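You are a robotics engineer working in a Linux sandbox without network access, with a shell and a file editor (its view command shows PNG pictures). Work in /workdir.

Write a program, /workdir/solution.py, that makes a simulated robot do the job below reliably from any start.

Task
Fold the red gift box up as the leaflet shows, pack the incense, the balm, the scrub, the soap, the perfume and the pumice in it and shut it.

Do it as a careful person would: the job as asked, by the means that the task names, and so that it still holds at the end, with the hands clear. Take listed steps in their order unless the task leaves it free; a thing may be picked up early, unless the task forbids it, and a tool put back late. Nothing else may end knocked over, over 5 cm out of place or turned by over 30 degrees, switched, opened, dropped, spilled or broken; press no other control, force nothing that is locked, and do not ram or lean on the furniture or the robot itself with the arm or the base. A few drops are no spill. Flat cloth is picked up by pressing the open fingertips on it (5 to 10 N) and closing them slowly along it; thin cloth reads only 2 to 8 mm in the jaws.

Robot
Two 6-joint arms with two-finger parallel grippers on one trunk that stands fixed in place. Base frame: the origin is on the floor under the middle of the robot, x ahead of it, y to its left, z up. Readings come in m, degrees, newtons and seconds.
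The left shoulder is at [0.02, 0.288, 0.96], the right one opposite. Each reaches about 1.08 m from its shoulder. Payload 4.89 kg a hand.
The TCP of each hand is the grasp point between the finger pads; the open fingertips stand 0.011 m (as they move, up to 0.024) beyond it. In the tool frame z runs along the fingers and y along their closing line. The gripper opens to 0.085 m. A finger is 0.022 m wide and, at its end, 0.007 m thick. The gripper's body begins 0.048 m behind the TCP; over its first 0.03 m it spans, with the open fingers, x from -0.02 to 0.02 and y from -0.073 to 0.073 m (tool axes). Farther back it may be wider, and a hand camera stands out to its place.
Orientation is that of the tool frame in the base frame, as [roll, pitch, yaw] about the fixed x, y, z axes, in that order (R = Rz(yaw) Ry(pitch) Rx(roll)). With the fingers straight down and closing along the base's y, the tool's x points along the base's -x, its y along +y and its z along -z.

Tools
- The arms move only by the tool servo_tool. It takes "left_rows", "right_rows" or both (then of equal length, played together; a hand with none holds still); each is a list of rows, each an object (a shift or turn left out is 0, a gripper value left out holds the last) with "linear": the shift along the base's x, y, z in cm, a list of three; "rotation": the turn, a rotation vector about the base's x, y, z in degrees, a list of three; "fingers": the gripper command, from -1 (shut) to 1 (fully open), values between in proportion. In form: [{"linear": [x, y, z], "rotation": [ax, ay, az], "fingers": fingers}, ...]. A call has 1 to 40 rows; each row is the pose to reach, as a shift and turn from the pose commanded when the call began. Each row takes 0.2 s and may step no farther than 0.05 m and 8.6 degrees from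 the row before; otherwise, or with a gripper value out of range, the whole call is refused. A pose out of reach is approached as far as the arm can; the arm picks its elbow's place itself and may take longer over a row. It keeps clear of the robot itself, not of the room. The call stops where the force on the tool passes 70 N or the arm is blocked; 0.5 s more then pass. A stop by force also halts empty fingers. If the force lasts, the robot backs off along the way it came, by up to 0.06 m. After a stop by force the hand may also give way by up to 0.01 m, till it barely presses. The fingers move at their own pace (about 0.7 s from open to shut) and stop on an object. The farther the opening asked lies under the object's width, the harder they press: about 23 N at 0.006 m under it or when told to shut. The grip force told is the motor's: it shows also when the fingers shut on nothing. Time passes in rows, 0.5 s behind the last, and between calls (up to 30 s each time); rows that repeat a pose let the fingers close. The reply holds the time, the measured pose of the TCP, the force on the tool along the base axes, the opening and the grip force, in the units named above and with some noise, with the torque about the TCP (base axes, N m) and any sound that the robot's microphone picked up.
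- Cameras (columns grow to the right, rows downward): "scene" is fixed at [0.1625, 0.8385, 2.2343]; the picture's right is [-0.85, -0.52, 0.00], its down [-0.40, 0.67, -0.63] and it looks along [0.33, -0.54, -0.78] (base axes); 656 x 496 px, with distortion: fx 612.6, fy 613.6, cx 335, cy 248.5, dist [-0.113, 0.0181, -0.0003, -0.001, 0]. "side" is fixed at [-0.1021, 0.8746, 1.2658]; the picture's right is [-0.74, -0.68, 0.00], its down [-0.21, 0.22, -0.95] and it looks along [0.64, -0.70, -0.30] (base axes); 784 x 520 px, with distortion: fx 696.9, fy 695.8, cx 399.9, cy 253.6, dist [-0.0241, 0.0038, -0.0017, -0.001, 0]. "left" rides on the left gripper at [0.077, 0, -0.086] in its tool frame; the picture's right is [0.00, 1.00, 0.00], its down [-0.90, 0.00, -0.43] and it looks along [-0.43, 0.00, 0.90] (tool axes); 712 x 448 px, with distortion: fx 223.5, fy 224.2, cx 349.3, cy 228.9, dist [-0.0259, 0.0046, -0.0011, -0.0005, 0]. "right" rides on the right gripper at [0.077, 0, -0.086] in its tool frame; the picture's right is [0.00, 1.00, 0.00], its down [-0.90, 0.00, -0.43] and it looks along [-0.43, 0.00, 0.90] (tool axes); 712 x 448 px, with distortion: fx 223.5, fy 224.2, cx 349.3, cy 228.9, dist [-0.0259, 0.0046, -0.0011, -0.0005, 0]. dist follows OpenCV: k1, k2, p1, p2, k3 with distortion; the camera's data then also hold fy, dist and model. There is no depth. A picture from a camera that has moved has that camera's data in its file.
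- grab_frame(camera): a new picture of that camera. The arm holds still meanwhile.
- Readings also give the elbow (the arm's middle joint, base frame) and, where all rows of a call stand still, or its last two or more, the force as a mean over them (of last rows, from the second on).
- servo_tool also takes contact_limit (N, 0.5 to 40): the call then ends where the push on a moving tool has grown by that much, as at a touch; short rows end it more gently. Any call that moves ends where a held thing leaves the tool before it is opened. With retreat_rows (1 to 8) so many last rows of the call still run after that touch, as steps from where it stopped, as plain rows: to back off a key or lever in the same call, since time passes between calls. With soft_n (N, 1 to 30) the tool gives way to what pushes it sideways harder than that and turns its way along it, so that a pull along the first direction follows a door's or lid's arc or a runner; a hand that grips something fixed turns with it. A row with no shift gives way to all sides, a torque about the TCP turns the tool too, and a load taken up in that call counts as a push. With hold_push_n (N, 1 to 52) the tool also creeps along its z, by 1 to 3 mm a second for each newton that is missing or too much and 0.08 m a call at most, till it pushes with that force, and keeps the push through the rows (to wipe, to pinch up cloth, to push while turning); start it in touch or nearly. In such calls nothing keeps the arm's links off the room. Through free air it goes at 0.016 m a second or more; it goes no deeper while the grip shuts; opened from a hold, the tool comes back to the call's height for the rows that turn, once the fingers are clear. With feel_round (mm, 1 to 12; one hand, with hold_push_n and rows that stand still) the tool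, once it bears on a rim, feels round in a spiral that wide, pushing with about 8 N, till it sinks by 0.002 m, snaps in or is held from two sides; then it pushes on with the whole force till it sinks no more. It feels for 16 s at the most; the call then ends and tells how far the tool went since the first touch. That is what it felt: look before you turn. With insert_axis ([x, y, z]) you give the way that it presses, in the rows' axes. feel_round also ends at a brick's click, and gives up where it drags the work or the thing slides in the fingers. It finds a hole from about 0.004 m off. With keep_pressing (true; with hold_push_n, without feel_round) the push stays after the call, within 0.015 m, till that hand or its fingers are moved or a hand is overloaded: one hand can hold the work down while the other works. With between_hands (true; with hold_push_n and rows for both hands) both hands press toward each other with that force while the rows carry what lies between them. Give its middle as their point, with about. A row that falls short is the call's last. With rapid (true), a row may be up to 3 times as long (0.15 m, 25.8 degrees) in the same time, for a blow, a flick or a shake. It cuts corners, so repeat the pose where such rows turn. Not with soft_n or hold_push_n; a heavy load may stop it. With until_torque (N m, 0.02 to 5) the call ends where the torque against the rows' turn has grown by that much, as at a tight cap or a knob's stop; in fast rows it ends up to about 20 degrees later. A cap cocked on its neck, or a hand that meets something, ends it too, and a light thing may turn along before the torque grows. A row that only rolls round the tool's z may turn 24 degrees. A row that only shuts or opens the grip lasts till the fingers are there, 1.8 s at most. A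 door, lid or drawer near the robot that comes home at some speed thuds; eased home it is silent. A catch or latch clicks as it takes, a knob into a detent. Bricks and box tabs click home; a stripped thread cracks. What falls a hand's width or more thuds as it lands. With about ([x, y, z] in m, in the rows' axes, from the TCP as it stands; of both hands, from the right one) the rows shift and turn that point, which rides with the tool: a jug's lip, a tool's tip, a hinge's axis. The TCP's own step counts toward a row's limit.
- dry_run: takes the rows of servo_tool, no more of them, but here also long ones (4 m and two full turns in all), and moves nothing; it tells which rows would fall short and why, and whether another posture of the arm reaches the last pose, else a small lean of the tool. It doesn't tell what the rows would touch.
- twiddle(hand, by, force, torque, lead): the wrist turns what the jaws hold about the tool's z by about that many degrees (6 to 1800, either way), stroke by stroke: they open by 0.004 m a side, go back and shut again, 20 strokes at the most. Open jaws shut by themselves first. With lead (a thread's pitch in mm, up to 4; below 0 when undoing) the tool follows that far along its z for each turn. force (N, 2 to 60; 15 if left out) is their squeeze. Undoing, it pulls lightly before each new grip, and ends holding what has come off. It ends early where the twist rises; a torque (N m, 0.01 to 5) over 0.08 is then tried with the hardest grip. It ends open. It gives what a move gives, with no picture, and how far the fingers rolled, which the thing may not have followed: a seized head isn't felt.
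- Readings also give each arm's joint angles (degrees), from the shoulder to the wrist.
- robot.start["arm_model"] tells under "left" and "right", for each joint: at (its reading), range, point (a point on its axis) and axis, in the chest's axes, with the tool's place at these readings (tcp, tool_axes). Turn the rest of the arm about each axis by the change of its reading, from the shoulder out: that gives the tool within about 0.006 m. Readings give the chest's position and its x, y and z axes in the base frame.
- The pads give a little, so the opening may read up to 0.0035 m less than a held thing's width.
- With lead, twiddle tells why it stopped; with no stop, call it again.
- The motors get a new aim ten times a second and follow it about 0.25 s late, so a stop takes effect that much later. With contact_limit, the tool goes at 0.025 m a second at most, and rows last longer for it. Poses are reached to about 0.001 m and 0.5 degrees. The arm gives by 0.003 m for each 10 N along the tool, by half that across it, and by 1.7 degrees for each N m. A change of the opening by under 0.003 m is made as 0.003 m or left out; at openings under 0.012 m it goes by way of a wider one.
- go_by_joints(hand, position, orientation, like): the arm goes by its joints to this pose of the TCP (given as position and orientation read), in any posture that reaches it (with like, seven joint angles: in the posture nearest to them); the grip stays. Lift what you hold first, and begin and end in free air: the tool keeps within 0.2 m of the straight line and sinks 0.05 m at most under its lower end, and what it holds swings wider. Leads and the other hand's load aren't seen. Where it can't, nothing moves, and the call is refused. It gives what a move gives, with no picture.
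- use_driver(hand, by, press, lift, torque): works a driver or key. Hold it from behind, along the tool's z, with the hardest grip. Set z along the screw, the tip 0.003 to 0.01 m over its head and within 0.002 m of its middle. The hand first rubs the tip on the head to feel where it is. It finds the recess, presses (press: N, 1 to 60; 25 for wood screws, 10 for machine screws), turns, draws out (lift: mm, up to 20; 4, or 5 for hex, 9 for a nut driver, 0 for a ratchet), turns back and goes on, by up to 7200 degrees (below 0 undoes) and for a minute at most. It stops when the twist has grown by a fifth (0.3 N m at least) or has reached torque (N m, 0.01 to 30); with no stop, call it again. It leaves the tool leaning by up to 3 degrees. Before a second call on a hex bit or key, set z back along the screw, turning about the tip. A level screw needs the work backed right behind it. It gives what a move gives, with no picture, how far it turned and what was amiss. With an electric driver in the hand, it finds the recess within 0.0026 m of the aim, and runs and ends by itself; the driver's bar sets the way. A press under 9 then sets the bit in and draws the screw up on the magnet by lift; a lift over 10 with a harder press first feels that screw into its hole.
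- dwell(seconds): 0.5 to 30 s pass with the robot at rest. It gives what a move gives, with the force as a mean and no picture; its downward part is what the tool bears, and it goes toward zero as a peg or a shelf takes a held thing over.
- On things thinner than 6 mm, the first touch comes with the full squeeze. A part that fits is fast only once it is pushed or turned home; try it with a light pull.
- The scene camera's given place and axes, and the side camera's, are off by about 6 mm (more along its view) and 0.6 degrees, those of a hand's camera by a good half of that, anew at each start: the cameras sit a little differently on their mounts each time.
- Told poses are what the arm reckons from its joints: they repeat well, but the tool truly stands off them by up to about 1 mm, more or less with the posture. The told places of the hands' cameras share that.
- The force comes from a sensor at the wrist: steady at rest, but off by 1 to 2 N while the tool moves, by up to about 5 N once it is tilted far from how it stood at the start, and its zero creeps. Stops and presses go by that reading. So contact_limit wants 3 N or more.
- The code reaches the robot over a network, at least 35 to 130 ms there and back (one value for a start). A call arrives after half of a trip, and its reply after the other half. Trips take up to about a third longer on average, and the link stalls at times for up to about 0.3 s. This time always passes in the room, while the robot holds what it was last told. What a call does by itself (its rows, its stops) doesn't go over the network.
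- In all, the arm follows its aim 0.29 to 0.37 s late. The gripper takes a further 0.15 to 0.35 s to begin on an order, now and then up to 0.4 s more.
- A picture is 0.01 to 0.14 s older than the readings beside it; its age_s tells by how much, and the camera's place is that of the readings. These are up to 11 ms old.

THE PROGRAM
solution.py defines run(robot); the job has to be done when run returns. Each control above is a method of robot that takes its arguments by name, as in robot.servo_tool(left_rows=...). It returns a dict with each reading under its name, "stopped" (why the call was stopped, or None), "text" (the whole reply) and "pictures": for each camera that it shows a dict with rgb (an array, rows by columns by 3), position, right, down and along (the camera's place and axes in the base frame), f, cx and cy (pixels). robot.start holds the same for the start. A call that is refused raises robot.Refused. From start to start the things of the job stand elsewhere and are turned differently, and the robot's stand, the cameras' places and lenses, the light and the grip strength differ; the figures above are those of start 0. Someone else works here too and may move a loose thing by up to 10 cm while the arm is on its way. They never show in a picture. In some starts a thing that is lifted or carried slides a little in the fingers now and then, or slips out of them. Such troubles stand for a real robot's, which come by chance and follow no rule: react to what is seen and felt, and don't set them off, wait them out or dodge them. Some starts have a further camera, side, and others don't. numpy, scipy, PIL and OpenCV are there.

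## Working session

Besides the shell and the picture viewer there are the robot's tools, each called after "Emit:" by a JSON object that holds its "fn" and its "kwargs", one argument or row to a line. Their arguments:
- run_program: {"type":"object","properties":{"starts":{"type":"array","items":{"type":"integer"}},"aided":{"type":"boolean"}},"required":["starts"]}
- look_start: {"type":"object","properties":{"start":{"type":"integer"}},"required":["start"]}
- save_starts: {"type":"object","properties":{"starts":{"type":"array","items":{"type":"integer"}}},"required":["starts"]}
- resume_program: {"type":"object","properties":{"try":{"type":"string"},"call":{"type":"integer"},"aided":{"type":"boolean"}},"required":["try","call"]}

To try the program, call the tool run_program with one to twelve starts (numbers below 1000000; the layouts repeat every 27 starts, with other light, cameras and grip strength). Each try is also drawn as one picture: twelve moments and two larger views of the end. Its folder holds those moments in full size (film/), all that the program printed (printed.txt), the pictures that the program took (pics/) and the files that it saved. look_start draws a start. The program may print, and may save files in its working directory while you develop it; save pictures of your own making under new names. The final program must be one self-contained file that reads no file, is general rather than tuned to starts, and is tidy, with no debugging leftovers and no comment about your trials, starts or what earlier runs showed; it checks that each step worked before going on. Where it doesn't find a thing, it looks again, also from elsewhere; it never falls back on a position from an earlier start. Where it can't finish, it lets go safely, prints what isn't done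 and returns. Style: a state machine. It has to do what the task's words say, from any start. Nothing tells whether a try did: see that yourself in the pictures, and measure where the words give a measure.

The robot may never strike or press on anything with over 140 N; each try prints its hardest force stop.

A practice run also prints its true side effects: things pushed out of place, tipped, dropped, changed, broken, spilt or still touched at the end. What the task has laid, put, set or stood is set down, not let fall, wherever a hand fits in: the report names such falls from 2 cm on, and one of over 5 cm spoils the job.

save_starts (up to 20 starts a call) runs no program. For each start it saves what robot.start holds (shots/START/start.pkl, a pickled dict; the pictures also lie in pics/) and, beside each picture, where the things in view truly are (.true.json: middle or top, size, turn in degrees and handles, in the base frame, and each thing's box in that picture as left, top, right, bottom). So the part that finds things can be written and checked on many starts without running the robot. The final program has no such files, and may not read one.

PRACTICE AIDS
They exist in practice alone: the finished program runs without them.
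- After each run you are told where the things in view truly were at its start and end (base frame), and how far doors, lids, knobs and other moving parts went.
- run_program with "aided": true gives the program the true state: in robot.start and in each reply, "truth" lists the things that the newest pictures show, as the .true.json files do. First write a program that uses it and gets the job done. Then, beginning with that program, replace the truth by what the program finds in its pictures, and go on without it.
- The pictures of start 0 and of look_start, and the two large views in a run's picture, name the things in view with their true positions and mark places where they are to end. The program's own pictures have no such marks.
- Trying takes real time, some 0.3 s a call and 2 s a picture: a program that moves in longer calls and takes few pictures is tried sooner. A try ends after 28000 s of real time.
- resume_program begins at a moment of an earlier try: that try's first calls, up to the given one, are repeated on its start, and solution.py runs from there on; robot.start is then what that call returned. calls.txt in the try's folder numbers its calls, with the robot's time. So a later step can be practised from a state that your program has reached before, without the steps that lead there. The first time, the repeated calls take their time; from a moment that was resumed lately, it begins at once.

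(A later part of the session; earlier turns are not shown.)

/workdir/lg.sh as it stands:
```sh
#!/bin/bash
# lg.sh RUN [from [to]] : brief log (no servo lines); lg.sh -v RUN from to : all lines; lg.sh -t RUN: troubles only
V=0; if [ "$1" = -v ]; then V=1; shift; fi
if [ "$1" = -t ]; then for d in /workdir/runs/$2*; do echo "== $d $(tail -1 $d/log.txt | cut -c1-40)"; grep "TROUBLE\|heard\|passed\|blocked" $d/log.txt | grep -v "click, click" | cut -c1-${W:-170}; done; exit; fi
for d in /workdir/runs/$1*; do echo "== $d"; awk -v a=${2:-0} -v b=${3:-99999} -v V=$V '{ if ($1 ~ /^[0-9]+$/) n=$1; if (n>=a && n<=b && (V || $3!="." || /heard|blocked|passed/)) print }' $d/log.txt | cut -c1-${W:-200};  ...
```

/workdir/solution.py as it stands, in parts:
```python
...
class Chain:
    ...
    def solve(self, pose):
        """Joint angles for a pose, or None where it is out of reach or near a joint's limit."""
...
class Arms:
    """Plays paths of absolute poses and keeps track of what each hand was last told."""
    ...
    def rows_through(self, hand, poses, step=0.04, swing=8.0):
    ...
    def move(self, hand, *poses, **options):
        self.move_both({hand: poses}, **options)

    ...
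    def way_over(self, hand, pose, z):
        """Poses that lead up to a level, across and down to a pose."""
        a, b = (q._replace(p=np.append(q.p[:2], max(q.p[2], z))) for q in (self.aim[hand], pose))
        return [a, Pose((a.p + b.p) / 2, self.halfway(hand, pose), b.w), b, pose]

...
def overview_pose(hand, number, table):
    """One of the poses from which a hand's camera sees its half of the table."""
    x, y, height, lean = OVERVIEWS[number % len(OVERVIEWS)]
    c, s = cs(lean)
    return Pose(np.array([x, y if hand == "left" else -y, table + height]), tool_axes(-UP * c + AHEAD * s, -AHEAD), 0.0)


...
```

```bash
cd /workdir && ./lg.sh -t 039; grep -n "STATE" runs/039_start8/log.txt | cut -c1-60 | tail -12; ls runs/039_start8 runs/039_start8/film
```

```text
== /workdir/runs/039_start0  397   903 TROUBLE survey the left hand 
  28    61 TROUBLE clear the left hand fell short -> survey
  30    64 TROUBLE survey the left hand fell short -> survey
 263   597 TROUBLE far_wing the box lies away from its place -> survey
 389   895 TROUBLE pack the left hand fell short -> survey
 391   897 TROUBLE survey the left hand fell short -> survey
 393   899 TROUBLE survey the left hand fell short -> survey
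 395   901 TROUBLE survey the left hand fell short -> survey
 397   903 TROUBLE survey the left hand fell short -> None
== /workdir/runs/039_start13  460  1032 TROUBLE shut the box's outlin
 344   784 TROUBLE pack stopped in row 1 (right hand): the held thing left the tool; the commanded pose is now the measured one -> survey
 424   961 TROUBLE shut the right hand found nothing to press on -> shut
 452  1023 TROUBLE shut the lid doesn't go down -> shut
 456  1028 TROUBLE shut the box's outline is not where the red is -> shut
 460  1032 TROUBLE shut the box's outline is not where the red is -> None
== /workdir/runs/039_start20  397   865 TROUBLE survey the left hand 
 258   564 TROUBLE far_wing the box lies away from its place -> survey
 389   856 TROUBLE pack the left hand fell short -> survey
 391   859 TROUBLE survey the left hand fell short -> survey
 393   861 TROUBLE survey the left hand fell short -> survey
 395   863 TROUBLE survey the left hand fell short -> survey
 397   865 TROUBLE survey the left hand fell short -> None
== /workdir/runs/039_start8  502  1089 TROUBLE shut the box's outlin
 477  1026 TROUBLE shut the lid doesn't go down -> shut
 486  1048 TROUBLE shut the box's outline is not where the red is -> shut
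 494  1069 TROUBLE shut the box's outline is not where the red is -> shut
 502  1089 TROUBLE shut the box's outline is not where the red is -> None
286: 281   598 STATE -> near_wing 
299: 294   629 STATE -> flap 
320: 315   671 STATE -> back_wall 
333: 328   712 STATE -> survey 
345: 335   720 STATE -> align {'left': [-1.8, 0.8, -0.7, -0.
356: 346   749 STATE -> pack 
374: 360   780 STATE -> pack 
394: 377   814 STATE -> pack 
414: 394   850 STATE -> pack 
435: 412   887 STATE -> pack 
456: 430   924 STATE -> pack 
477: 448   962 STATE -> shut 
runs/039_start8:
calls.txt
film
film.png
log.txt
pics
printed.txt
solution.py
state_013.pkl
state_038.pkl
state_045.pkl
state_104.pkl
state_123.pkl
state_147.pkl
state_160.pkl
state_178.pkl
state_196.pkl
state_218.pkl
state_256.pkl
state_281.pkl
state_294.pkl
state_315.pkl
state_328.pkl
state_335.pkl
state_346.pkl
state_360.pkl
state_377.pkl
state_394.pkl
state_412.pkl
state_430.pkl
state_448.pkl

runs/039_start8/film:
00_0s.png
01_38s.png
02_75s.png
03_118s.png
04_179s.png
05_258s.png
06_366s.png
07_506s.png
08_707s.png
09_800s.png
10_941s.png
11_1089s.png
```

```bash
cd /workdir && grep -n "def \|^class " old/c_fold_v1.py; cat old/c_fold_v1.py | sed -n '/def hold_rim/,$p'
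```

```text
10:class Box:
13:    def __init__(self, origin, V):
18:    def at(self, u, v, z=0.0):
22:class Flap:
25:    def __init__(self, hinge, out, length, along, camera, opening=0.05):
29:    def contact(self, angle, press, depth, lean=0.0):
36:    def pose(self, first, second, lean=0.0):
47:    def both(self, angle, press, depth, lean=0.0):
52:class Job:
53:    def __init__(self, robot):
58:    def park(self, hand):
62:    def over(self, hand, pose, height=0.12):
69:    def press(self, hand, force, stiffness):
77:    def hold(self, hand, u, v, force, toward=0.0, lean=26.0):
86:    def let_go(self, hand):
90:    def drag(self, goal, front=-0.11):
110:    def lift_flat(self, hand, flap, press):
137:    def swing(self, hand, flap, start, goal, press, depth=0.006, lean=(0, 0, 0)):
146:    def fold_overhang(self, hand, flap, goal, lean=50):
151:    def fold_sides(self):
163:    def fold_ear(self, hand, su, sv):
169:        def pose(angle):
183:    def fold_ears(self):
193:    def raise_front(self):
201:    def hold_side(self, hand):
214:    def roll_front(self):
238:    def seat_tabs(self):
262:    def crease_lid(self):
278:    def crease_flap(self, goal):
284:    def raise_back(self):
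292:    def hold_rim(self, hand, force):
299:    def on_flap(self, ajar, bent, lean=10):
308:    def shut(self):
    def hold_rim(self, hand, force):
        box = self.box
        c, s = cs(40)
        R = tool_axes(-UP * c + box.V * s, -box.V)
        self.over(hand, tips_at(box.at(0.0, -FLOOR_V - 0.003, 0.062), R, 0.0))
        self.press(hand, force, 1800)

    def on_flap(self, ajar, bent, lean=10):
        """The pose whose fingertip corner lies on the tuck flap, for given angles of lid and flap."""
        box = self.box
        (c, s), (fc, fs), (lc, ls) = cs(ajar), cs(bent - ajar), cs(lean)
        v = FLOOR_V - (FLAP_V - LID_V) * c - 0.027 * fc - CARD / 2 * fs
        z = CARD / 2 + WALL + (FLAP_V - LID_V) * s - 0.027 * fs + CARD / 2 * fc
        R = tool_axes(-UP * lc + box.V * ls, -box.V)
        return tips_at(box.at(0, v, z) + HALF_FINGER * R[:, 0], R, 0.0)

    def shut(self):
        hand, holder, box, arms = self.back, self.front, self.box, self.arms
        wall = Flap(box.at(0, FLOOR_V, CARD / 2), box.V, FLAP_V - FLOOR_V, box.U, box.V, 0.0)
        lid = Flap(wall.hinge + WALL * UP, box.V, FLAP_V - LID_V, box.U, box.V, 0.0)
        self.over(hand, shifted(wall.both(20, 0, 0.02, 25), 0.02 * box.V), height=0.24)
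        arms.move(hand, *[wall.both(angle, 0, 0.02, 25) for angle in steps(20, 90, 4)], rest=2)
        st(self, "upright", hand)
        pose = lambda angle: lid.both(angle, 0, np.interp(angle, [110, 150], [0.02, 0.05]), 25)
        arms.move(hand, *[pose(angle) for angle in steps(90, 150, 3)], rest=2)
        look(self, "lid", "side")
        arms.pressing.clear()
        arms.move(holder, shifted(arms.aim[holder], 0.015 * UP), shifted(arms.aim[holder], 0.02 * UP - 0.05 * box.V))
        above = self.on_flap(40, 55)
        arms.arrive(holder, shifted(above, -0.06 * box.V), above)
        st(self, "free", hand)
        arms.move(holder, *[self.on_flap(angle, 58) for angle in steps(40, 25, 3)], rest=2)
        st(self, "taken", holder)
        stop = tips_at(box.at(0, FLOOR_V + CARD / 2, 0.042) + HALF_FINGER * arms.aim[hand].R[:, 0], arms.aim[hand].R, 0.0)
        arms.arrive(hand, shifted(arms.aim[hand], 0.015 * UP), shifted(stop, 0.03 * UP + 0.02 * box.V), shifted(stop, 0.01 * box.V))
        arms.move(hand, stop, step=0.004, rest=2)
        st(self, "backed", hand)
        for ajar, bent in ((24, 70), (23, 82), (22, 94), (20, 104), (17, 106), (14, 104), (11, 99)):
            arms.move(holder, self.on_flap(ajar, bent), step=0.004, rest=2)
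            st(self, "tuck %d %d %s" % (ajar, bent, arms.force(hand)), holder)
        arms.move(holder, shifted(arms.aim[holder], -0.012 * box.V + 0.004 * UP), step=0.004, rest=2)
        st(self, "off", holder)
        top = tips_at(box.at(0, -0.05, 0.095), tool_axes(-UP, -box.V), 0.0)
        arms.move(holder, shifted(top, -0.05 * box.V), top, rest=2)
        st(self, "above", holder)
        arms.move(holder, shifted(top, -0.040 * UP), step=0.005, rest=2)
        st(self, "down", holder)
        arms.lean_on(holder, -UP, 15, 3300, 0.008)
        st(self, "pressed", holder)
        arms.move(hand, shifted(arms.aim[hand], 0.02 * box.V), shifted(arms.aim[hand], 0.05 * box.V + 0.1 * UP), rest=2)
        st(self, "unbacked", holder)
        for z in (0.006, 0.01, 0.03, 0.1):
            arms.move(holder, shifted(arms.aim[holder], z * UP), rest=2)
            st(self, "up", holder)
        self.robot.dwell(seconds=20)
        look(self, "end", "side")
```

```bash
cd /workdir && ./lg.sh -v 039_start8 449 478; ./lg.sh -v 039_start13 412 453
```

```text
== /workdir/runs/039_start8
 449   968   . views_from<locate l F[ 0.  1. -0.] w0.0 r F[ 1. -1.  1.] w0.0  
 450   970   . views_from<locate l F[ 0.  1. -0.] w0.0 r F[ 1. -0.  0.] w0.0  
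 452   970 track 2 [ 0.7032 -0.0386  0.7405] 90.6 err [1.3 1.1 0.5] -0.28 n129 mv 0.1 back wall=27/28 lid=0/-2 flap=79/50 near wing=97/91 far wing=97/91 
 453   974   . over<hold_rim r F[1. 1. 1.] w0.0  
 454   976   . touch<press r F[2. 1. 1.] w0.0  row 6 (right hand): TOUCH as muc
 455   978   . lean_on<press r F[ 5. -3. 20.] w0.0 box[0.703, -0.04, 0.741] 1.0 
 456   978 track 1 [ 0.7031 -0.0469  0.7405] 90.6 err [ 0.6 -7.   0.5] 0.02 n72 mv 8.2 flap=80/50 
 457   981   . over<shut_lid l F[ 0.  0. -1.] w0.0  
 458   986   . shut_lid<shut l F[ 0.  1. -0.] w0.0 box[0.703, -0.039, 0.741] 1.0 lid=7 
 459   991   . shut_lid<shut l F[0. 1. 1.] w0.0 lid=61 
 460   992   . shut_lid<shut r F[1. 1. 1.] w0.0  
 461   995   . shut_lid<shut r F[1. 0. 0.] w0.0 bw=90 
 462   997   . shut_lid<shut r F[ 1. -0.  1.] w0.0 lid=64 
 463   999   . shut_lid<shut l F[ 0.  1. -1.] w0.0 rbe=90 lbe=90 flap=55 
 464  1000   . shut_lid<shut l F[ 1.  3. -0.] w0.0 box[0.702, -0.046, 0.741] 1.0 lid=60 flap=69 incense[0.756, -0.021, 0.754] balm[0.702, -0.014, 0.754] scrub[0.646, -0.023, 0.754] soap[0.752, -0.079,
 465  1002   . shut_lid<shut r F[ 0. -2.  1.] w0.0 flap=78 
 466  1004   . shut_lid<shut r F[ 0. -2.  1.] w0.0 lid=62 flap=86 
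 467  1005   . shut_lid<shut r F[ 0. -3.  1.] w0.0 box[0.703, -0.046, 0.741] 1.0 flap=94 
 468  1006   . shut_lid<shut r F[ 1. -3.  1.] w0.0 lid=65 flap=101 
 469  1008   . shut_lid<shut r F[ 1. -2.  2.] w0.0 lid=68 flap=102 
 470  1009   . shut_lid<shut r F[ 1. -2.  1.] w0.0  
 471  1011   . shut_lid<shut r F[ 0. -2.  1.] w0.0 flap=98 
 472  1013   . shut_lid<shut r F[ 1. -0.  1.] w0.0 flap=80 
 473  1015   . shut_lid<shut r F[ 1. -8.  5.] w0.0 box[0.703, -0.048, 0.741] 1.0 bw=83 lid=62 flap=124 
 474  1016   . touch<shut_lid r F[ 1. -2.  1.] w0.0 box[0.704, -0.047, 0.741] 1.0 flap=121 scrub[0.648, -0.025, 0.754] row 5 (right hand): TOUCH as muc
 475  1022   . touch<withdraw l F[ 0.  1. -1.] w0.0 box[0.704, -0.051, 0.741] 1.0 lid=44 flap=68 incense[0.757, -0.025, 0.754] balm[0.704, -0.019, 0.754] scrub[0.648, -0.028, 0.754] soap[0.753, -0.084
 476  1025   . touch<withdraw r F[ 1.  0. -0.] w0.0 bw=55 
 477  1026   . withdraw<after_trouble l F[ 1.  0. -1.] w0.0 r F[-0. -0.  0.] w0.0 lid=42 
 477  1026 TROUBLE shut the lid doesn't go down -> shut
 478  1029   . views_from<locate l F[0. 1. 0.] w0.0 r F[1. 0. 0.] w0.0  
== /workdir/runs/039_start13
 412   933   . set_down<pack r F[-0. -0.  0.] w34.1 pumice[0.655, -0.074, 0.811] 
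 413   936   . touch<set_down r F[-0. -0.  0.] w34.1 pumice[0.655, -0.074, 0.759] 
 414   938   . touch<set_down r F[-1. -1.  1.] w34.1 pumice[0.655, -0.074, 0.753] row 6 (right hand): TOUCH as muc
 415   939   . grip<set_down r F[-1. -0.  0.] w40.0  
 416   942   . set_down<pack r F[-0. -1.  0.] w40.0  
 416   942 set pumice {'name': 'pumice', 'centre': [0.655, -0.074, 0.752], 'size': [0.05, 0.034, 0.019], 'yaw': 91.0, 'tilt': 0, 'foot_top_z': [0.743, 0.762]}
 417   942 sight pumice [ 0.655 -0.074  0.744] 92 s0.77 err [ 0. -0.] 0 uv [ 0.049 -0.034  0.003] 0.9s
 417   942 STATE -> shut 
 418   947   . views_from<locate l F[-0.  0.  1.] w0.0 r F[-0. -0.  0.] w0.0  
 419   949   . views_from<locate l F[-0.  0.  1.] w0.0 r F[-1. -0.  1.] w0.0  
 421   949 track 2 [ 0.7034 -0.04    0.7406] 90.4 err [-2.6 -1.3  0.6] 0.38 n60 mv 0.7 back wall=26/27 lid=0/-2 flap=60/51 near wing=97/91 far wing=86/92 
 422   954   . over<hold_rim r F[ 0. -1.  0.] w0.0  
 423   955   . touch<press r F[ 1. -1.  3.] w0.0  
 424   961   . touch<withdraw r F[ 1. -1. -0.] w0.0  
 424   961 TROUBLE shut the right hand found nothing to press on -> shut
 425   964   . views_from<locate l F[-0.  0.  0.] w0.0 r F[-1. -0.  1.] w0.0  
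 427   964 track 2 [ 0.7034 -0.039   0.7406] 90.2 err [-2.6 -0.3  0.6] 0.24 n73 mv 1.2 back wall=27/27 lid=0/-2 flap=58/51 near wing=98/91 
 428   968   . over<hold_rim r F[ 0. -1. -0.] w0.0  
 429   970   . touch<press r F[ 1. -2.  0.] w0.0  row 6 (right hand): TOUCH as muc
 430   972   . lean_on<press r F[ 1. -6. 19.] w0.0  
 431   972 track 1 [ 0.7037 -0.0438  0.7406] 90.3 err [-2.  -5.1  0.6] 0.07 n73 mv 4.8 flap=58/51 near wing=99/91 
 432   976   . over<shut_lid l F[-1.  1.  0.] w0.0  
 433   981   . shut_lid<shut l F[-1.  2.  1.] w0.0 box[0.706, -0.038, 0.741] 0.0 lid=7 
 434   986   . shut_lid<shut l F[-0.  1.  2.] w0.0 lid=60 
 435   987   . shut_lid<shut r F[ 0. -1.  0.] w0.0  
 436   990   . shut_lid<shut r F[-0. -1.  0.] w0.0 bw=90 
 437   992   . shut_lid<shut r F[-0. -1.  1.] w0.0 lid=64 
 438   994   . shut_lid<shut l F[-1.  1.  1.] w0.0 lbe=90 flap=54 
 439   996   . shut_lid<shut l F[-0.  4.  1.] w0.0 box[0.706, -0.042, 0.741] 0.0 lid=62 flap=64 incense[0.759, -0.022, 0.754] balm[0.702, -0.013, 0.754] scrub[0.648, -0.022, 0.754] soap[0.753, -0.077,
 440   997   . shut_lid<shut r F[-1. -2.  1.] w0.0 box[0.706, -0.043, 0.741] 0.0 flap=74 
 441   999   . shut_lid<shut r F[ 0. -2.  2.] w0.0 lid=64 flap=83 
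 442  1000   . shut_lid<shut r F[-1. -3.  2.] w0.0 flap=92 
 443  1002   . shut_lid<shut r F[-0. -4.  2.] w0.0 lid=66 flap=100 
 444  1004   . shut_lid<shut r F[-1. -4.  2.] w0.0 lid=70 flap=102 
 445  1005   . shut_lid<shut r F[ 0. -3.  2.] w0.0  
 446  1007   . shut_lid<shut r F[-0. -2.  2.] w0.0 flap=97 
 447  1009   . shut_lid<shut r F[ 0. -1.  0.] w0.0 flap=94 
 448  1011   . shut_lid<shut r F[-1. -1.  0.] w0.0 box[0.706, -0.044, 0.741] 0.0 bw=88 lid=77 flap=92 
 449  1013   . touch<shut_lid r F[-0.  1.  3.] w0.0 box[0.706, -0.045, 0.741] 0.0 bw=86 lid=79 flap=89 incense[0.759, -0.025, 0.754] balm[0.702, -0.016, 0.754] pumice[0.655, -0.081, 0.752] row 6 (righ
 450  1018   . touch<withdraw l F[-1.  1.  0.] w0.0 scrub[0.648, -0.025, 0.754] soap[0.754, -0.08, 0.753] perfume[0.705, -0.077, 0.754] 
 451  1022   . touch<withdraw r F[-1. -0. -0.] w0.0  
 452  1023   . withdraw<after_trouble l F[-1.  1.  1.] w0.0 r F[-1. -0.  0.] w0.0  
 452  1023 TROUBLE shut the lid doesn't go down -> shut
 453  1026   . views_from<locate l F[-0.  0.  0.] w0.0 r F[-1. -0.  1.] w0.0  
```

```bash
cd /workdir && ./lg.sh -v 039_start0 20 34; ./lg.sh -v 039_start0 368 393; sed -n '386,391p' runs/039_start0/calls.txt | cut -c1-400
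```

```text
== /workdir/runs/039_start0
  20    45   . take<shift_item l F[ 1. -1.  3.] w44.5  
  21    46   . take<shift_item l F[ 1. -1. -0.] w44.5 incense[0.763, 0.21, 0.78] 
  22    50   . set_down<shift_item l F[ 1. -0. -1.] w44.5 incense[0.934, 0.212, 0.783] 
  23    52   . touch<set_down l F[ 1. -0. -1.] w44.5 incense[0.935, 0.212, 0.756] 
  24    54   . touch<set_down l F[ 1.  0. -0.] w44.5 incense[0.935, 0.212, 0.751] row 5 (left hand): TOUCH as much
  25    56   . grip<set_down l F[ 1.  0. -1.] w51.2  
  26    58   . set_down<shift_item l F[ 1. -1. -1.] w51.2  
  26    58 set incense {'name': 'incense', 'centre': [0.935, 0.212, 0.751], 'size': [0.045, 0.045, 0.022], 'yaw': -117.0, 'tilt': 0, 'foot_top_z': [0.74, 0.762]}
  27    60   . park<hover l F[ 0. -1. -1.] w51.2  
  28    61   . grip<withdraw l F[ 1. -1. -1.] w63.2  
  28    61 TROUBLE clear the left hand fell short -> survey
  29    62   . overview<survey l F[ 0. -0. -1.] w63.2 r F[1. 0. 0.] w0.0  
  30    64   . grip<withdraw l F[ 0. -0. -1.] w75.2  
  30    64 TROUBLE survey the left hand fell short -> survey
  31    68   . overview<survey l F[ 1.  0. -0.] w0.0 r F[0. 0. 0.] w0.0  
  34    72   . over<feel_table r F[ 0. -0.  0.] w0.0  
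== /workdir/runs/039_start0
 368   851   . drag<align l F[0. 0. 0.] w58.9  
 369   856   . views_from<locate l F[ 0. -0.  0.] w0.0 r F[ 0. -0.  1.] w0.0 lid=-2 
 371   856 track 2 [0.7535 0.039  0.7396] -91.1 err [ 0.6  0.3 -0.4] -0.20 n158 mv 3.7 flap=42/51 far back ear=61/89 
 371   856 STATE -> pack 
 372   860   . park<hover r F[ 1.  0. -0.] w0.0  
 373   865   . hover<pack l F[ 1.  0. -0.] w66.9  
 374   865 sight incense [0.934 0.212 0.74 ] 0 s0.80 err [-1.  0.] 0 uv [-0.177 -0.176  0.   ] 0.6s
 374   865 hover incense (Grasp(hand='left', spin=180, lean=-10, width=0.045), 0.022) 3.9s
 374   865 slot (array([-0.055,  0.022,  0.003]), -181) 0.1s
 375   867   . take<pack l F[1. 0. 0.] w66.9  
 376   870   . touch<take l F[0. 0. 0.] w66.9  
 377   872   . grip<take l F[ 0. -0.  0.] w44.5  
 378   873   . take<pack l F[ 0. -0.  0.] w44.5  
 379   874   . take<pack l F[ 0. -0. -1.] w44.5 incense[0.935, 0.213, 0.78] 
 380   880   . set_down<pack l F[ 0. -1.  0.] w44.5 incense[0.817, 0.032, 0.813] 
 381   882   . set_down<pack l F[ 0. -1.  0.] w44.5 incense[0.807, 0.016, 0.812] 
 382   885   . touch<set_down l F[ 0. -1.  1.] w44.5 incense[0.807, 0.016, 0.759] 
 383   887   . touch<set_down l F[ 0. -0.  0.] w44.5 incense[0.807, 0.016, 0.754] row 5 (left hand): TOUCH as much
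 384   888   . grip<set_down l F[ 0. -0.  0.] w51.2  
 385   891   . set_down<pack l F[ 0. -1.  1.] w51.2  
 385   891 set incense {'name': 'incense', 'centre': [0.807, 0.016, 0.754], 'size': [0.045, 0.045, 0.022], 'yaw': 62.0, 'tilt': 0, 'foot_top_z': [0.743, 0.765]}
 386   891 sight incense [0.807 0.017 0.743] 0 s0.88 err [0. 1.] 0 uv [-0.054  0.021  0.003] 0.7s
 386   891 STATE -> pack 
 387   892   . views_from<locate l F[ 0. -1.  0.] w51.2 r F[0. 0. 1.] w0.0  
 388   893   . grip<withdraw l F[ 0. -0.  0.] w63.2  
 389   895   . touch<withdraw l F[ 1. -0.  0.] w63.2  
 389   895 TROUBLE pack the left hand fell short -> survey
 390   896   . overview<survey l F[ 0. -0.  0.] w63.2 r F[-0.  0.  1.] w0.0  
 391   897   . grip<withdraw l F[ 0. -0.  0.] w75.2  
 391   897 TROUBLE survey the left hand fell short -> survey
 392   898   . overview<survey l F[ 1. -1.  1.] w75.2 r F[ 0. -0.  0.] w0.0  
 393   899   . grip<withdraw l F[ 1. -1.  1.] w85.1  
 393   899 TROUBLE survey the left hand fell short -> survey
386 890.7 s grab_frame
387 892.0 s servo_tool
388 893.1 s servo_tool
389 894.7 s servo_tool
390 895.6 s servo_tool
391 896.8 s servo_tool
```

```bash
cd /workdir && cat src/[a-w]_*.py > solution.py && cat >> solution.py <<'EOF'

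def run(robot):
    np.set_printoptions(precision=4,suppress=True,linewidth=200)
    print(robot.start.keys())
    import pickle
    robot.start.setdefault('arm_model', MODEL)
    arms=Arms(robot)
    print(robot.start['left_joint angles'], robot.start['left_position'], robot.start['left_orientation'])
    print(arms.chain['left'].limits)
    pose=overview_pose('left',0,0.74)
    way=arms.way_over('left',pose,0.99)
    for p in way: print(p.p, Rotation.from_matrix(p.R).as_euler('xyz',degrees=True), arms.chain['left'].solve(p))
    rows=arms.rows_through('left',way)
    print(len(rows))
    try: arms.move('left',*way)
    except Trouble as t: print('T',t)
    print(arms.last['text'])
EOF
python3 - <<'EOF' >> solution.py
import pickle
st=pickle.load(open('/workdir/runs/039_start0/state_013.pkl','rb')) if False else None
import glob
st=pickle.load(open(sorted(glob.glob('/workdir/runs/039_start0/state_*.pkl'))[0],'rb'))
print('MODEL=%r'%(st['model'],))
EOF
python3 -m py_compile solution.py; tail -c 600 solution.py
```

```text
2.0, 164.0], [-66.0, 273.0], [-170.0, 170.0], [-175.0, 175.0]], 'point': [[0.06, -0.42, 0.0], [0.0754, -0.2829, 0.0], [0.0754, -0.2829, 0.0], [0.115, -0.4191, 0.4215], [0.4797, -0.4602, 0.2838], [0.4939, -0.334, 0.2838], [0.5931, -0.3452, 0.1836]], 'axis': [[0.0, 0.0, 1.0], [0.1119, 0.9937, 0.0], [0.0, 0.0, 0.0], [0.1119, 0.9937, 0.0], [-0.1119, -0.9937, 0.0], [-0.9937, 0.1119, 0.0012], [-0.0012, 0.0001, -1.0]], 'slides': [False, False, False, False, False, False, False], 'tcp': [0.593, -0.3452, 0.0416], 'tool_axes': [[-1.0, -0.0007, 0.0012], [-0.0007, 1.0, 0.0001], [-0.0012, 0.0001, -1.0]]}}
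```

Emit:
{"fn": "resume_program", "kwargs": {
  "try": "039_start0",
  "call": 26,
  "aided": true
}}

```text
start 0: the program ran to its end; ended at 60 s after 1 calls; force stops 0; side effects: none; picture: runs/040_start0/film.png
truly, at the start (base frame, m): red gift box middle [0.83, -0.134, 0.741], turned -166.0 degrees; incense middle [0.763, 0.208, 0.751], turned 153.0 degrees; red gift box inside top [0.83, -0.136, 0.743], turned -166.0 degrees; balm middle [0.739, 0.299, 0.751], turned 5.0 degrees; scrub middle [0.874, 0.364, 0.751], turned -40.0 degrees; soap middle [0.769, -0.499, 0.75], turned -3.0 degrees; perfume middle [0.721, -0.35, 0.751], turned 93.0 degrees; pumice middle [0.659, -0.367, 0.749], turned -114.0 degrees; red gift box right back ear middle [0.733, -0.267, 0.741], turned to 0.0 degrees (shut 90.0, open 0.0); red gift box right lid wing middle [0.768, -0.366, 0.741], turned to 0.0 degrees (shut 90.0, open 0.0); red gift box right side middle [0.707, -0.165, 0.741], turned to 0.0 degrees (shut 90.0, open 0.0); red gift box right front ear middle [0.681, -0.06, 0.741], turned to -0.0 degrees (shut 90.0, open 0.0); red gift box back wall middle [0.855, -0.237, 0.741], turned to -0.0 degrees (shut 90.0, open 0.0); red gift box lid middle [0.88, -0.335, 0.741], turned to 0.0 degrees (shut 90.0, open 0.0); red gift box inner wall middle [0.791, 0.023, 0.741], turned to -0.0 degrees (shut 90.0, open 0.0); red gift box wall top middle [0.797, -0.004, 0.741], turned to -0.0 degrees (shut 90.0, open 0.0)
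truly, at the end (base frame, m): red gift box middle [0.83, -0.134, 0.741], turned -166.0 degrees; incense middle [0.935, 0.212, 0.751], turned -117.0 degrees; red gift box inside top [0.83, -0.136, 0.743], turned -166.0 degrees; balm middle [0.739, 0.299, 0.751], turned 5.0 degrees; scrub middle [0.874, 0.364, 0.751], turned -40.0 degrees; soap middle [0.769, -0.499, 0.75], turned -3.0 degrees; perfume middle [0.721, -0.35, 0.751], turned 93.0 degrees; pumice middle [0.659, -0.367, 0.749], turned -114.0 degrees; red gift box left front ear middle [0.926, 0.001, 0.742], turned to -0.0 degrees (shut 90.0, open 0.0); red gift box inner wall middle [0.791, 0.023, 0.741], turned to -0.0 degrees (shut 90.0, open 0.0); red gift box wall top middle [0.797, -0.004, 0.742], turned to -0.0 degrees (shut 90.0, open 0.0); gift box carton middle [1.205, 0.38, 0.785], turned -88.0 degrees; red gift box front wall middle [0.804, -0.031, 0.742], turned to -0.0 degrees (shut 90.0, open 0.0); gift box leaflet middle [1.154, -0.058, 0.873], turned -86.0 degrees; red gift box left side middle [0.952, -0.104, 0.742], turned to 0.0 degrees (shut 90.0, open 0.0); red gift box right back ear middle [0.733, -0.267, 0.742], turned to 0.0 degrees (shut 90.0, open 0.0)
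truly, parts that move: red gift box right back ear turns from 90 (shut) to 0 (open) degrees: 0 at the start, 0 to 0 on the way, 0 at the end; red gift box right lid wing turns from 90 (shut) to 0 (open) degrees: 0 at the start, 0 to 0 on the way, 0 at the end; red gift box right side turns from 90 (shut) to 0 (open) degrees: 0 at the start, 0 to 0 on the way, 0 at the end; red gift box right front ear turns from 90 (shut) to 0 (open) degrees: -0 at the start, -0 to -0 on the way, -0 at the end; red gift box back wall turns from 90 (shut) to 0 (open) degrees: -0 at the start, -0 to -0 on the way, 0 at the end; red gift box lid turns from 90 (shut) to 0 (open) degrees: 0 at the start, 0 to 0 on the way, -0 at the end; red gift box inner wall turns from 90 (shut) to 0 (open) degrees: -0 at the start, -0 to -0 on the way, -0 at the end; red gift box wall top turns from 90 (shut) to 0 (open) degrees: -0 at the start, -0 to -0 on the way, -0 at the end
dict_keys(['stopped', 'text', 'time', 'left_position', 'left_orientation', 'left_ft_force', 'left_mean force', 'left_ft_torque', 'left_opening', 'left_finger_force', 'left_joint angles', 'left_elbow', 'right_position', 'right_orientation', 'right_ft_force', 'right_mean force', 'right_ft_torque', 'right_opening', 'right_finger_force', 'right_joint angles', 'right_elbow', "left joints allow a turn about the tool's z of", 'chest position', 'chest axes', 'truth', 'pictures', 'arm_model'])
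[0.8, 65.3, 0.0, 30.8, 96.2, 80.0, 91.0] [0.9341, 0.2319, 0.8582] [-180.0, -10.0, -89.8]
[[-170.  170.]
 [ -95.  112.]
 [   2.  164.]
 [ -66.  273.]
 [-170.  170.]
 [-175.  175.]]
[0.9341 0.2319 0.99  ] [180.  -10.  -89.8] None
[0.8271 0.266  1.075 ] [-172.8188   -0.0112 -135.1168] [-0.1101 36.6923 52.518  94.2709 84.8989 45.0005]
[0.72 0.3  1.16] [180.  10. 180.] [-1.3014 17.0857 70.7764 97.8577 89.7731 -1.2803]
[0.72 0.3  1.16] [180.  10. 180.] [-1.3014 17.0857 70.7764 97.8577 89.7731 -1.2803]
17
T the left hand fell short
time: 60.0
left_position: [0.9337, 0.2321, 0.9832]
left_orientation: [-179.8, -10.0, -89.8]
left_ft_force: [-0.6, 0.6, -0.9]
left_ft_torque: [-0.09, -0.08, 0.03]
left_opening: 0.0512
left_finger_force: 0.1
left_joint angles: [0.8, 70.7, 0.0, 1.4, 72.5, 80.0, 91.0]
left_elbow: [0.4611, 0.408, 1.1002]
left hand out of reach, approached as far as the arm can: row 4 (row 4: joint 3 at its end (1 is at the shoulder); short by 0.007 m and 0.0 degrees)
right_position: [0.7196, -0.2999, 1.1593]
right_orientation: [-180.0, 10.3, 180.0]
right_ft_force: [-0.3, -0.3, 0.2]
right_ft_torque: [0.07, -0.05, 0.0]
right_opening: 0.0
right_finger_force: 18.7
right_joint angles: [-1.3, 16.8, 0.0, 71.3, 98.4, 89.7, -1.3]
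right_elbow: [0.1831, -0.416, 1.3672]
left joints allow a turn about the tool's z of: [260.0, -80.0]
chest position: [0.0001, -0.0, 0.9601]
chest axes: [[1.0, 0.0, -0.0001], [0.0, 1.0, 0.0], [0.0001, 0.0, 1.0]]
```

```bash
cd /workdir; grep -l "unbacked" runs/0*/printed.txt; for f in $(grep -l "unbacked" runs/0*/printed.txt | tail -2); do echo == $f; grep -A30 "upright" $f | cut -c1-220; done
```

```text
(no output)
```

View /workdir/runs/039_start13/film.png

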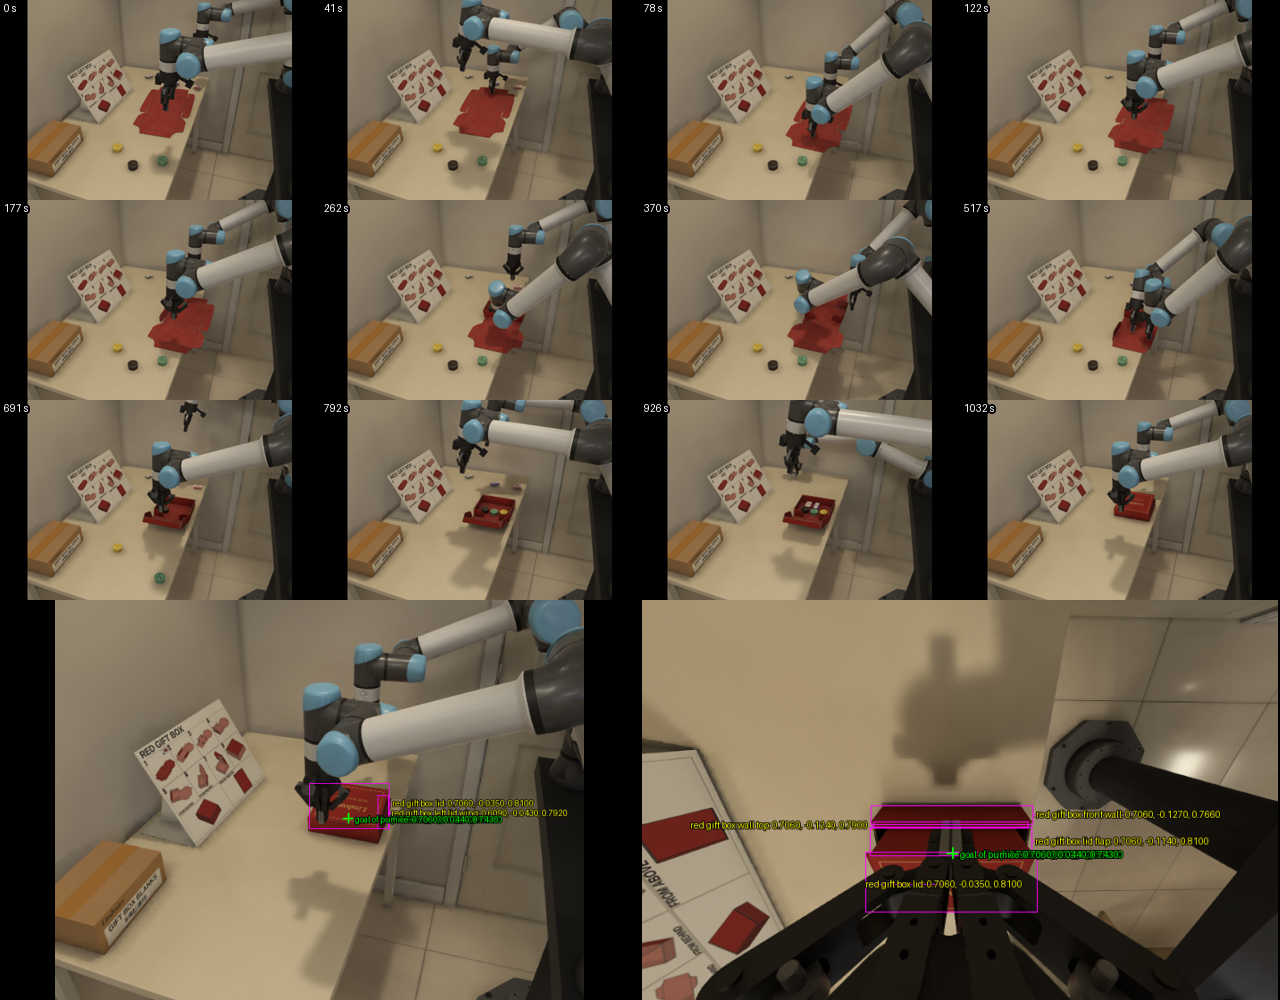

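```bash
cd /workdir && ls runs | tr '\n' ' '; echo; grep -l "tuck" runs/0*/*.txt; for f in $(grep -l "tuck" runs/0*/*.txt | tail -2); do echo == $f; grep -B6 -A12 "tuck" $f | cut -c1-230; done
```

```text
003_start0 004_start10 005_start10 006_start10 007_start10 008_start10 009_start3 010_start3 011_start3 012_start3 013_start3 014_start3 015_start3 016_start3 017_start3 018_start3 019_start3 020_start3 021_start3 022_start3 023_start3 024_start3 025_start3 026_start3 027_start3 028_start3 029_start3 030_start3 031_start3 032_start3 033_start0 033_start1 033_start14 033_start16 033_start19 033_start20 033_start24 033_start26 033_start4 033_start7 033_start8 033_start9 034_start3 035_start3 036_start3 037_start0 037_start20 037_start3 037_start8 038_start8 039_start0 039_start13 039_start20 039_start8 040_start0 
runs/031_start3/printed.txt
== runs/031_start3/printed.txt
[held] t=520.5  [0.685, 0.045, 0.741] -179.0 0 rs=90 ls=91 rbe=88 fw=90 wt=93 iw=86 flap=51 rw=91
[upright] t=528.9 [-1.8  0.3 -0.5] [0.685, 0.044, 0.741] -179.0 0 rs=90 ls=91 fw=90 wt=93 iw=86 lid=7 flap=51 rw=91 lw=94
[lid] t=533.9  [0.685, 0.044, 0.741] -179.0 0 rbe=90 fw=90 wt=93 iw=86 bw=90 lid=59 flap=51 rw=91 lw=94
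[free] t=537.7 [-1.3 -0.3  0.9] [0.685, 0.047, 0.741] -179.0 0 rbe=90 lbe=90 wt=93 iw=86 bw=90 lid=58 flap=51 rw=91 lw=94
[taken] t=539.7 [-0.1 -0.1 -0.2] [0.685, 0.046, 0.741] -179.0 0 rbe=90 fw=89 wt=93 iw=86 bw=90 lid=66 flap=52 rw=91 lw=94
[backed] t=544.4 [-1.5  0.7 -0.4] [0.685, 0.044, 0.742] -179.0 0 rbe=90 lbe=90 fw=89 wt=93 iw=86 bw=90 lid=65 flap=56 rw=91
[tuck 24 70 [ 1.63 -1.12 -0.51]] t=545.8 [ 0.2 -1.9  0.5] [0.685, 0.044, 0.741] -179.0 0 rbe=90 lbe=90 fw=89 wt=93 iw=86 bw=90 lid=66 flap=68 rw=91
[tuck 23 82 [ 1.69 -2.1  -0.5 ]] t=547.3 [-0.1 -2.7  1.1] [0.685, 0.044, 0.741] -179.0 0 rbe=90 lbe=90 fw=89 wt=93 iw=86 bw=90 lid=67 flap=78 rw=91
[tuck 22 94 [ 1.62 -2.81 -0.47]] t=548.7 [-0.6 -3.8  0.9] [0.685, 0.044, 0.741] -179.0 0 rbe=90 lbe=90 fw=89 wt=93 iw=86 bw=90 lid=68 flap=89 lw=94
[tuck 20 104 [ 1.65 -3.65 -0.48]] t=550.1 [ 0.1 -3.7  1.2] [0.685, 0.044, 0.741] -179.0 0 rbe=90 lbe=90 fw=89 wt=93 iw=86 bw=90 lid=70 flap=100 lw=94
[tuck 17 106 [ 1.71 -3.91 -0.5 ]] t=551.6 [ 0.4 -3.8  0.8] [0.685, 0.044, 0.741] -179.0 0 rbe=90 lbe=90 fw=89 wt=93 iw=86 bw=90 lid=74 flap=102 lw=94
[tuck 14 104 [ 1.69 -3.08 -0.53]] t=553.0 [ 0.3 -2.5  0.4] [0.685, 0.044, 0.741] -179.0 0 rbe=90 lbe=90 fw=89 wt=93 iw=86 bw=90 lid=76 flap=100 lw=94
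[tuck 11 99 [ 1.69 -2.61 -0.49]] t=554.6 [-0.3 -2.5  1. ] [0.686, 0.044, 0.741] -179.0 0 rbe=90 lbe=90 fw=89 wt=93 iw=86 bw=90 lid=79 flap=96 lw=94
[off] t=556.5 [ 0.4  0.2 -0.7] [0.685, 0.048, 0.741] -179.0 0 rbe=89 lbe=89 fw=89 wt=93 iw=86 bw=86 lid=82 flap=92 lw=94
[above] t=558.3 [-0.2  0.2 -0.3] [0.685, 0.048, 0.741] -179.0 0 rbe=89 lbe=89 fw=89 wt=93 iw=86 bw=86 lid=82 flap=92 rw=91
[down] t=560.9 [-0.3 -0.3  0.4] [0.685, 0.048, 0.741] -179.0 0 rbe=89 lbe=90 fw=89 wt=93 iw=86 bw=87 lid=91 flap=88 lw=93
Traceback (most recent call last):
  File "solution.py", line 602, in run
    J.shut()
    ~~~~~~^^
  File "solution.py", line 545, in shut
```

```bash
cd /workdir && W=150 ./lg.sh -v 039_start13 333 352; W=150 ./lg.sh -v 039_start0 226 264 | grep -v "lean_on<seat\|views_from"; tail -12 runs/032_start3/printed.txt | cut -c1-200
```

```text
== /workdir/runs/039_start13
 334   761 track 2 [ 0.7038 -0.0399  0.7406] 90.3 err [-2.2 -1.2  0.6] 0.31 n71 mv 0.6 flap=80/51 near wing=97/91 
 335   765   . park<hover l F[-0. -0.  0.] w0.0  
 336   769   . hover<pack r F[-0. -0.  0.] w58.5  
 337   769 sight soap [ 0.632 -0.356  0.741] 8 s0.72 err [ 0. -1.] 0 uv [ 0.073 -0.316  0.   ] 1.0s
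 337   769 hover soap (Grasp(hand='right', spin=180, lean=10, width=0.036), 0.022) 4.3s
 337   769 slot (array([-0.049, -0.034,  0.003]), -90) 0.1s
 338   771   . take<pack r F[-1. -1.  0.] w58.5  
 339   774   . touch<take r F[ 0. -1.  1.] w58.5  
 340   776   . grip<take r F[ 0. -1.  1.] w35.9  
 341   777   . take<pack r F[ 0. -1.  1.] w35.9  
 342   778   . take<pack r F[-0. -1. -0.] w29.6  
 343   779   . set_down<pack r F[-0. -0. -0.] w0.0  row 1 (right hand): the held thing left the tool; the comma
 344   784   . touch<withdraw r F[-0.  0. -1.] w0.0  
 344   784 TROUBLE pack stopped in row 1 (right hand): the held thing left the tool; the commanded pose is now the measured one -> survey
 345   788   . overview<survey l F[-0.  0.  0.] w0.0 r F[-0. -0.  1.] w0.0  
 347   788 track 2 [ 0.7053 -0.0389  0.7406] 90.3 err [-0.7 -0.2  0.6] 0.30 n253 mv 1.8  
 348   791   . overview<survey l F[-1. -0.  0.] w0.0 r F[-1. -0.  1.] w0.0  
 350   791 track 2 [ 0.7049 -0.0391  0.7406] 90.0 err [-1.1 -0.4  0.6] -0.01 n153 mv 1.2  
 351   791 items 7.6s table 0.7406 0.583 [-0.546  0.645] 
           balm [ 0.704 -0.01   0.744] 0 s0.78 err [ 2. -1.] 0 
           scrub [ 0.648 -0.019  0.744] 0 s0.83 err [ 0. -1.] 0 
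           incense [ 0.759 -0.019  0.744] 0 s0.84 err [ 0. -1.] 0 
           soap [ 0.632 -0.354  0.741] 9 s0.75 err [-0. -0.] 0 
           perfume [ 0.792 -0.351  0.741] 33 s0.59 err [0. 0.] 0 
           pumice [ 1.001 -0.406  0.741] 58 s0.82 err [-3.  1.] 2
 351   791 STATE -> align {'left': [-4.2, -2.2, -3.0, 2.2, -1.0, -2.2], 'right': [4.6, 0.5, 2.7, 2.1, 5.5, -2.3]}
 351   791 STATE -> pack 
 352   804   . views_from<locate l F[-0. -0.  0.] w0.0 r F[-1.  0.  1.] w0.0  
== /workdir/runs/039_start0
 226   517   . lean_on<hold_side r F[ 3.  1. 12.] w2.9 box[0.695, 0.035, 0.741] -180.0 
 227   519   . lean_on<hold_side r F[ 4.  1. 15.] w2.9  
 228   519 track 1 [0.694  0.0349 0.7396] -89.9 err [-0.7 -0.2 -0.4] -0.29 n68 mv 1.1  
 229   524   . over<fold_flat l F[ 0. -0.  0.] w0.0  
 230   526   . swing<fold_flat l F[ 2.  0. -0.] w0.0 box[0.695, 0.035, 0.742] -180.0 rs=91 
 231   528   . swing<fold_flat l F[ 0. -0.  0.] w0.0 box[0.695, 0.035, 0.741] -180.0 rs=78 
 232   534   . over<roll_front l F[ 1.  0. -0.] w41.9  
 233   538   . roll_front<lock l F[ 0. -2. -0.] w41.6 box[0.695, 0.035, 0.742] -180.0 fw=88 wt=4 
 234   543   . roll_front<lock l F[ 0. -3.  6.] w41.9 box[0.695, 0.035, 0.741] -180.0 rs=84 rfe=104 lfe=90 fw=90 wt=66 iw=19 
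 235   546   . roll_front<lock l F[-0. -1.  4.] w41.9 wt=68 
 236   550   . roll_front<lock l F[1. 0. 5.] w42.9 rs=88 rfe=91 fw=89 wt=75 iw=70 
 237   552   . roll_front<lock l F[-1.  2.  1.] w31.2 box[0.696, 0.035, 0.741] -180.0 iw=76 
 238   554   . roll_front<lock l F[-1.  1.  0.] w20.8 box[0.696, 0.035, 0.742] -180.0 iw=88 
 239   556   . roll_front<lock l F[-0.  3. -3.] w13.6 box[0.696, 0.036, 0.742] 180.0 wt=72 iw=102 
 240   558   . roll_front<lock l F[ 1. -1. -3.] w9.1 box[0.696, 0.035, 0.743] -180.0 wt=69 iw=111 
 241   560   . roll_front<lock l F[ 3. -2.  5.] w9.1 box[0.696, 0.035, 0.741] -180.0 
 242   562   . seat_tabs<lock r F[0. 1. 1.] w30.1  
 243   563   . seat_tabs<lock r F[0. 0. 1.] w30.1 box[0.697, 0.035, 0.741] -180.0 
 244   566   . seat_tabs<lock r F[-0.  0.  0.] w0.0 box[0.697, 0.034, 0.742] -180.0 
 254   581   . seat_tabs<lock l F[-3. -1.  7.] w9.6 box[0.698, 0.035, 0.742] -180.0 wt=83 iw=97 
 255   583   . seat_tabs<lock l F[-0. -1. 14.] w9.6 rs=90 wt=93 iw=88 
 256   584   . seat_tabs<lock l F[ 1. -2. 20.] w9.6 wt=94 iw=86 
 257   586   . seat_tabs<lock l F[-6.  0. -4.] w9.6  
 258   588   . grip<seat_tabs l F[-0.  0. -1.] w19.5  
 259   590   . seat_tabs<lock l F[ 1.  0. -0.] w19.5  
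 260   592   . seat_tabs<lock r F[0. 0. 1.] w0.0  
 260   592 STATE -> far_wing 
 263   597 track 2 [0.6992 0.0353 0.7396] -90.1 err [ 1.   0.1 -0.4] -0.28 n151 mv 5.4 far wing=0/0 
 263   597 TROUBLE far_wing the box lies away from its place -> survey
 264   602   . overview<survey l F[ 1. -0.  0.] w0.0 r F[ 0. -0. -0.] w0.0  
[up] t=572.3 [-0.2  0.1 -0.7] [0.685, 0.048, 0.741] -179.0 0 rbe=89 lbe=90 fw=90 wt=92 iw=88 bw=88 lid=95 flap=84 rw=90
[up] t=574.0 [-0.4 -0.5 -0.7] [0.685, 0.048, 0.741] -179.0 0 rbe=89 lbe=90 fw=90 wt=92 iw=88 bw=88 lid=95 flap=84 rw=90
[up] t=576.0 [-0.  -0.  -0.3] [0.685, 0.048, 0.741] -179.0 0 rs=90 ls=91 rbe=89 lbe=90 wt=92 bw=88 lid=95 rw=90 lw=93
[end] t=576.0  [0.685, 0.048, 0.741] -179.0 0 rs=90 ls=91 rbe=89 lbe=90 wt=92 bw=88 lid=95 rw=90 lw=93
{'name': 'red gift box lid', 'centre': [0.685, 0.041, 0.787], 'moves': 'turns', 'axis': [-1.0, -0.01, 0.0], 'pivot': [0.686, -0.036, 0.79], 'now': 94.8, 'shut_open': [90.0, 0.0]}
[end] t=588.5  [0.685, 0.048, 0.741] -179.0 0 rbe=89 lbe=90 fw=90 wt=92 iw=88 bw=88 lid=95 flap=84 rw=90
[end] t=588.5  [0.685, 0.048, 0.741] -179.0 0 rbe=89 lbe=90 fw=90 wt=92 iw=88 bw=88 lid=95 flap=84 rw=90
{'back wall': 87.6, 'wall top': 92.4, 'right back ear': 89.4, 'left back ear': 89.5, 'lid': 94.8, 'inner wall': 87.6, 'front wall': 89.5, 'lid flap': 83.8, 'right lid wing': 89.9}
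[end] t=588.5  [0.685, 0.048, 0.741] -179.0 0 rbe=89 lbe=90 fw=90 wt=92 iw=88 bw=88 lid=95 flap=84 rw=90
{'back wall': 87.6, 'wall top': 92.4, 'right back ear': 89.4, 'left back ear': 89.5, 'lid': 94.8, 'inner wall': 87.6, 'front wall': 89.5, 'lid flap': 83.8, 'right lid wing': 89.9}
[end] t=588.5  [0.685, 0.048, 0.741] -179.0 0 rbe=89 lbe=90 fw=90 wt=92 iw=88 bw=88 lid=95 flap=84 rw=90
{'back wall': 87.6, 'wall top': 92.4, 'right back ear': 89.4, 'left back ear': 89.5, 'lid': 94.8, 'inner wall': 87.6, 'front wall': 89.5, 'lid flap': 83.8, 'right lid wing': 89.9}
```

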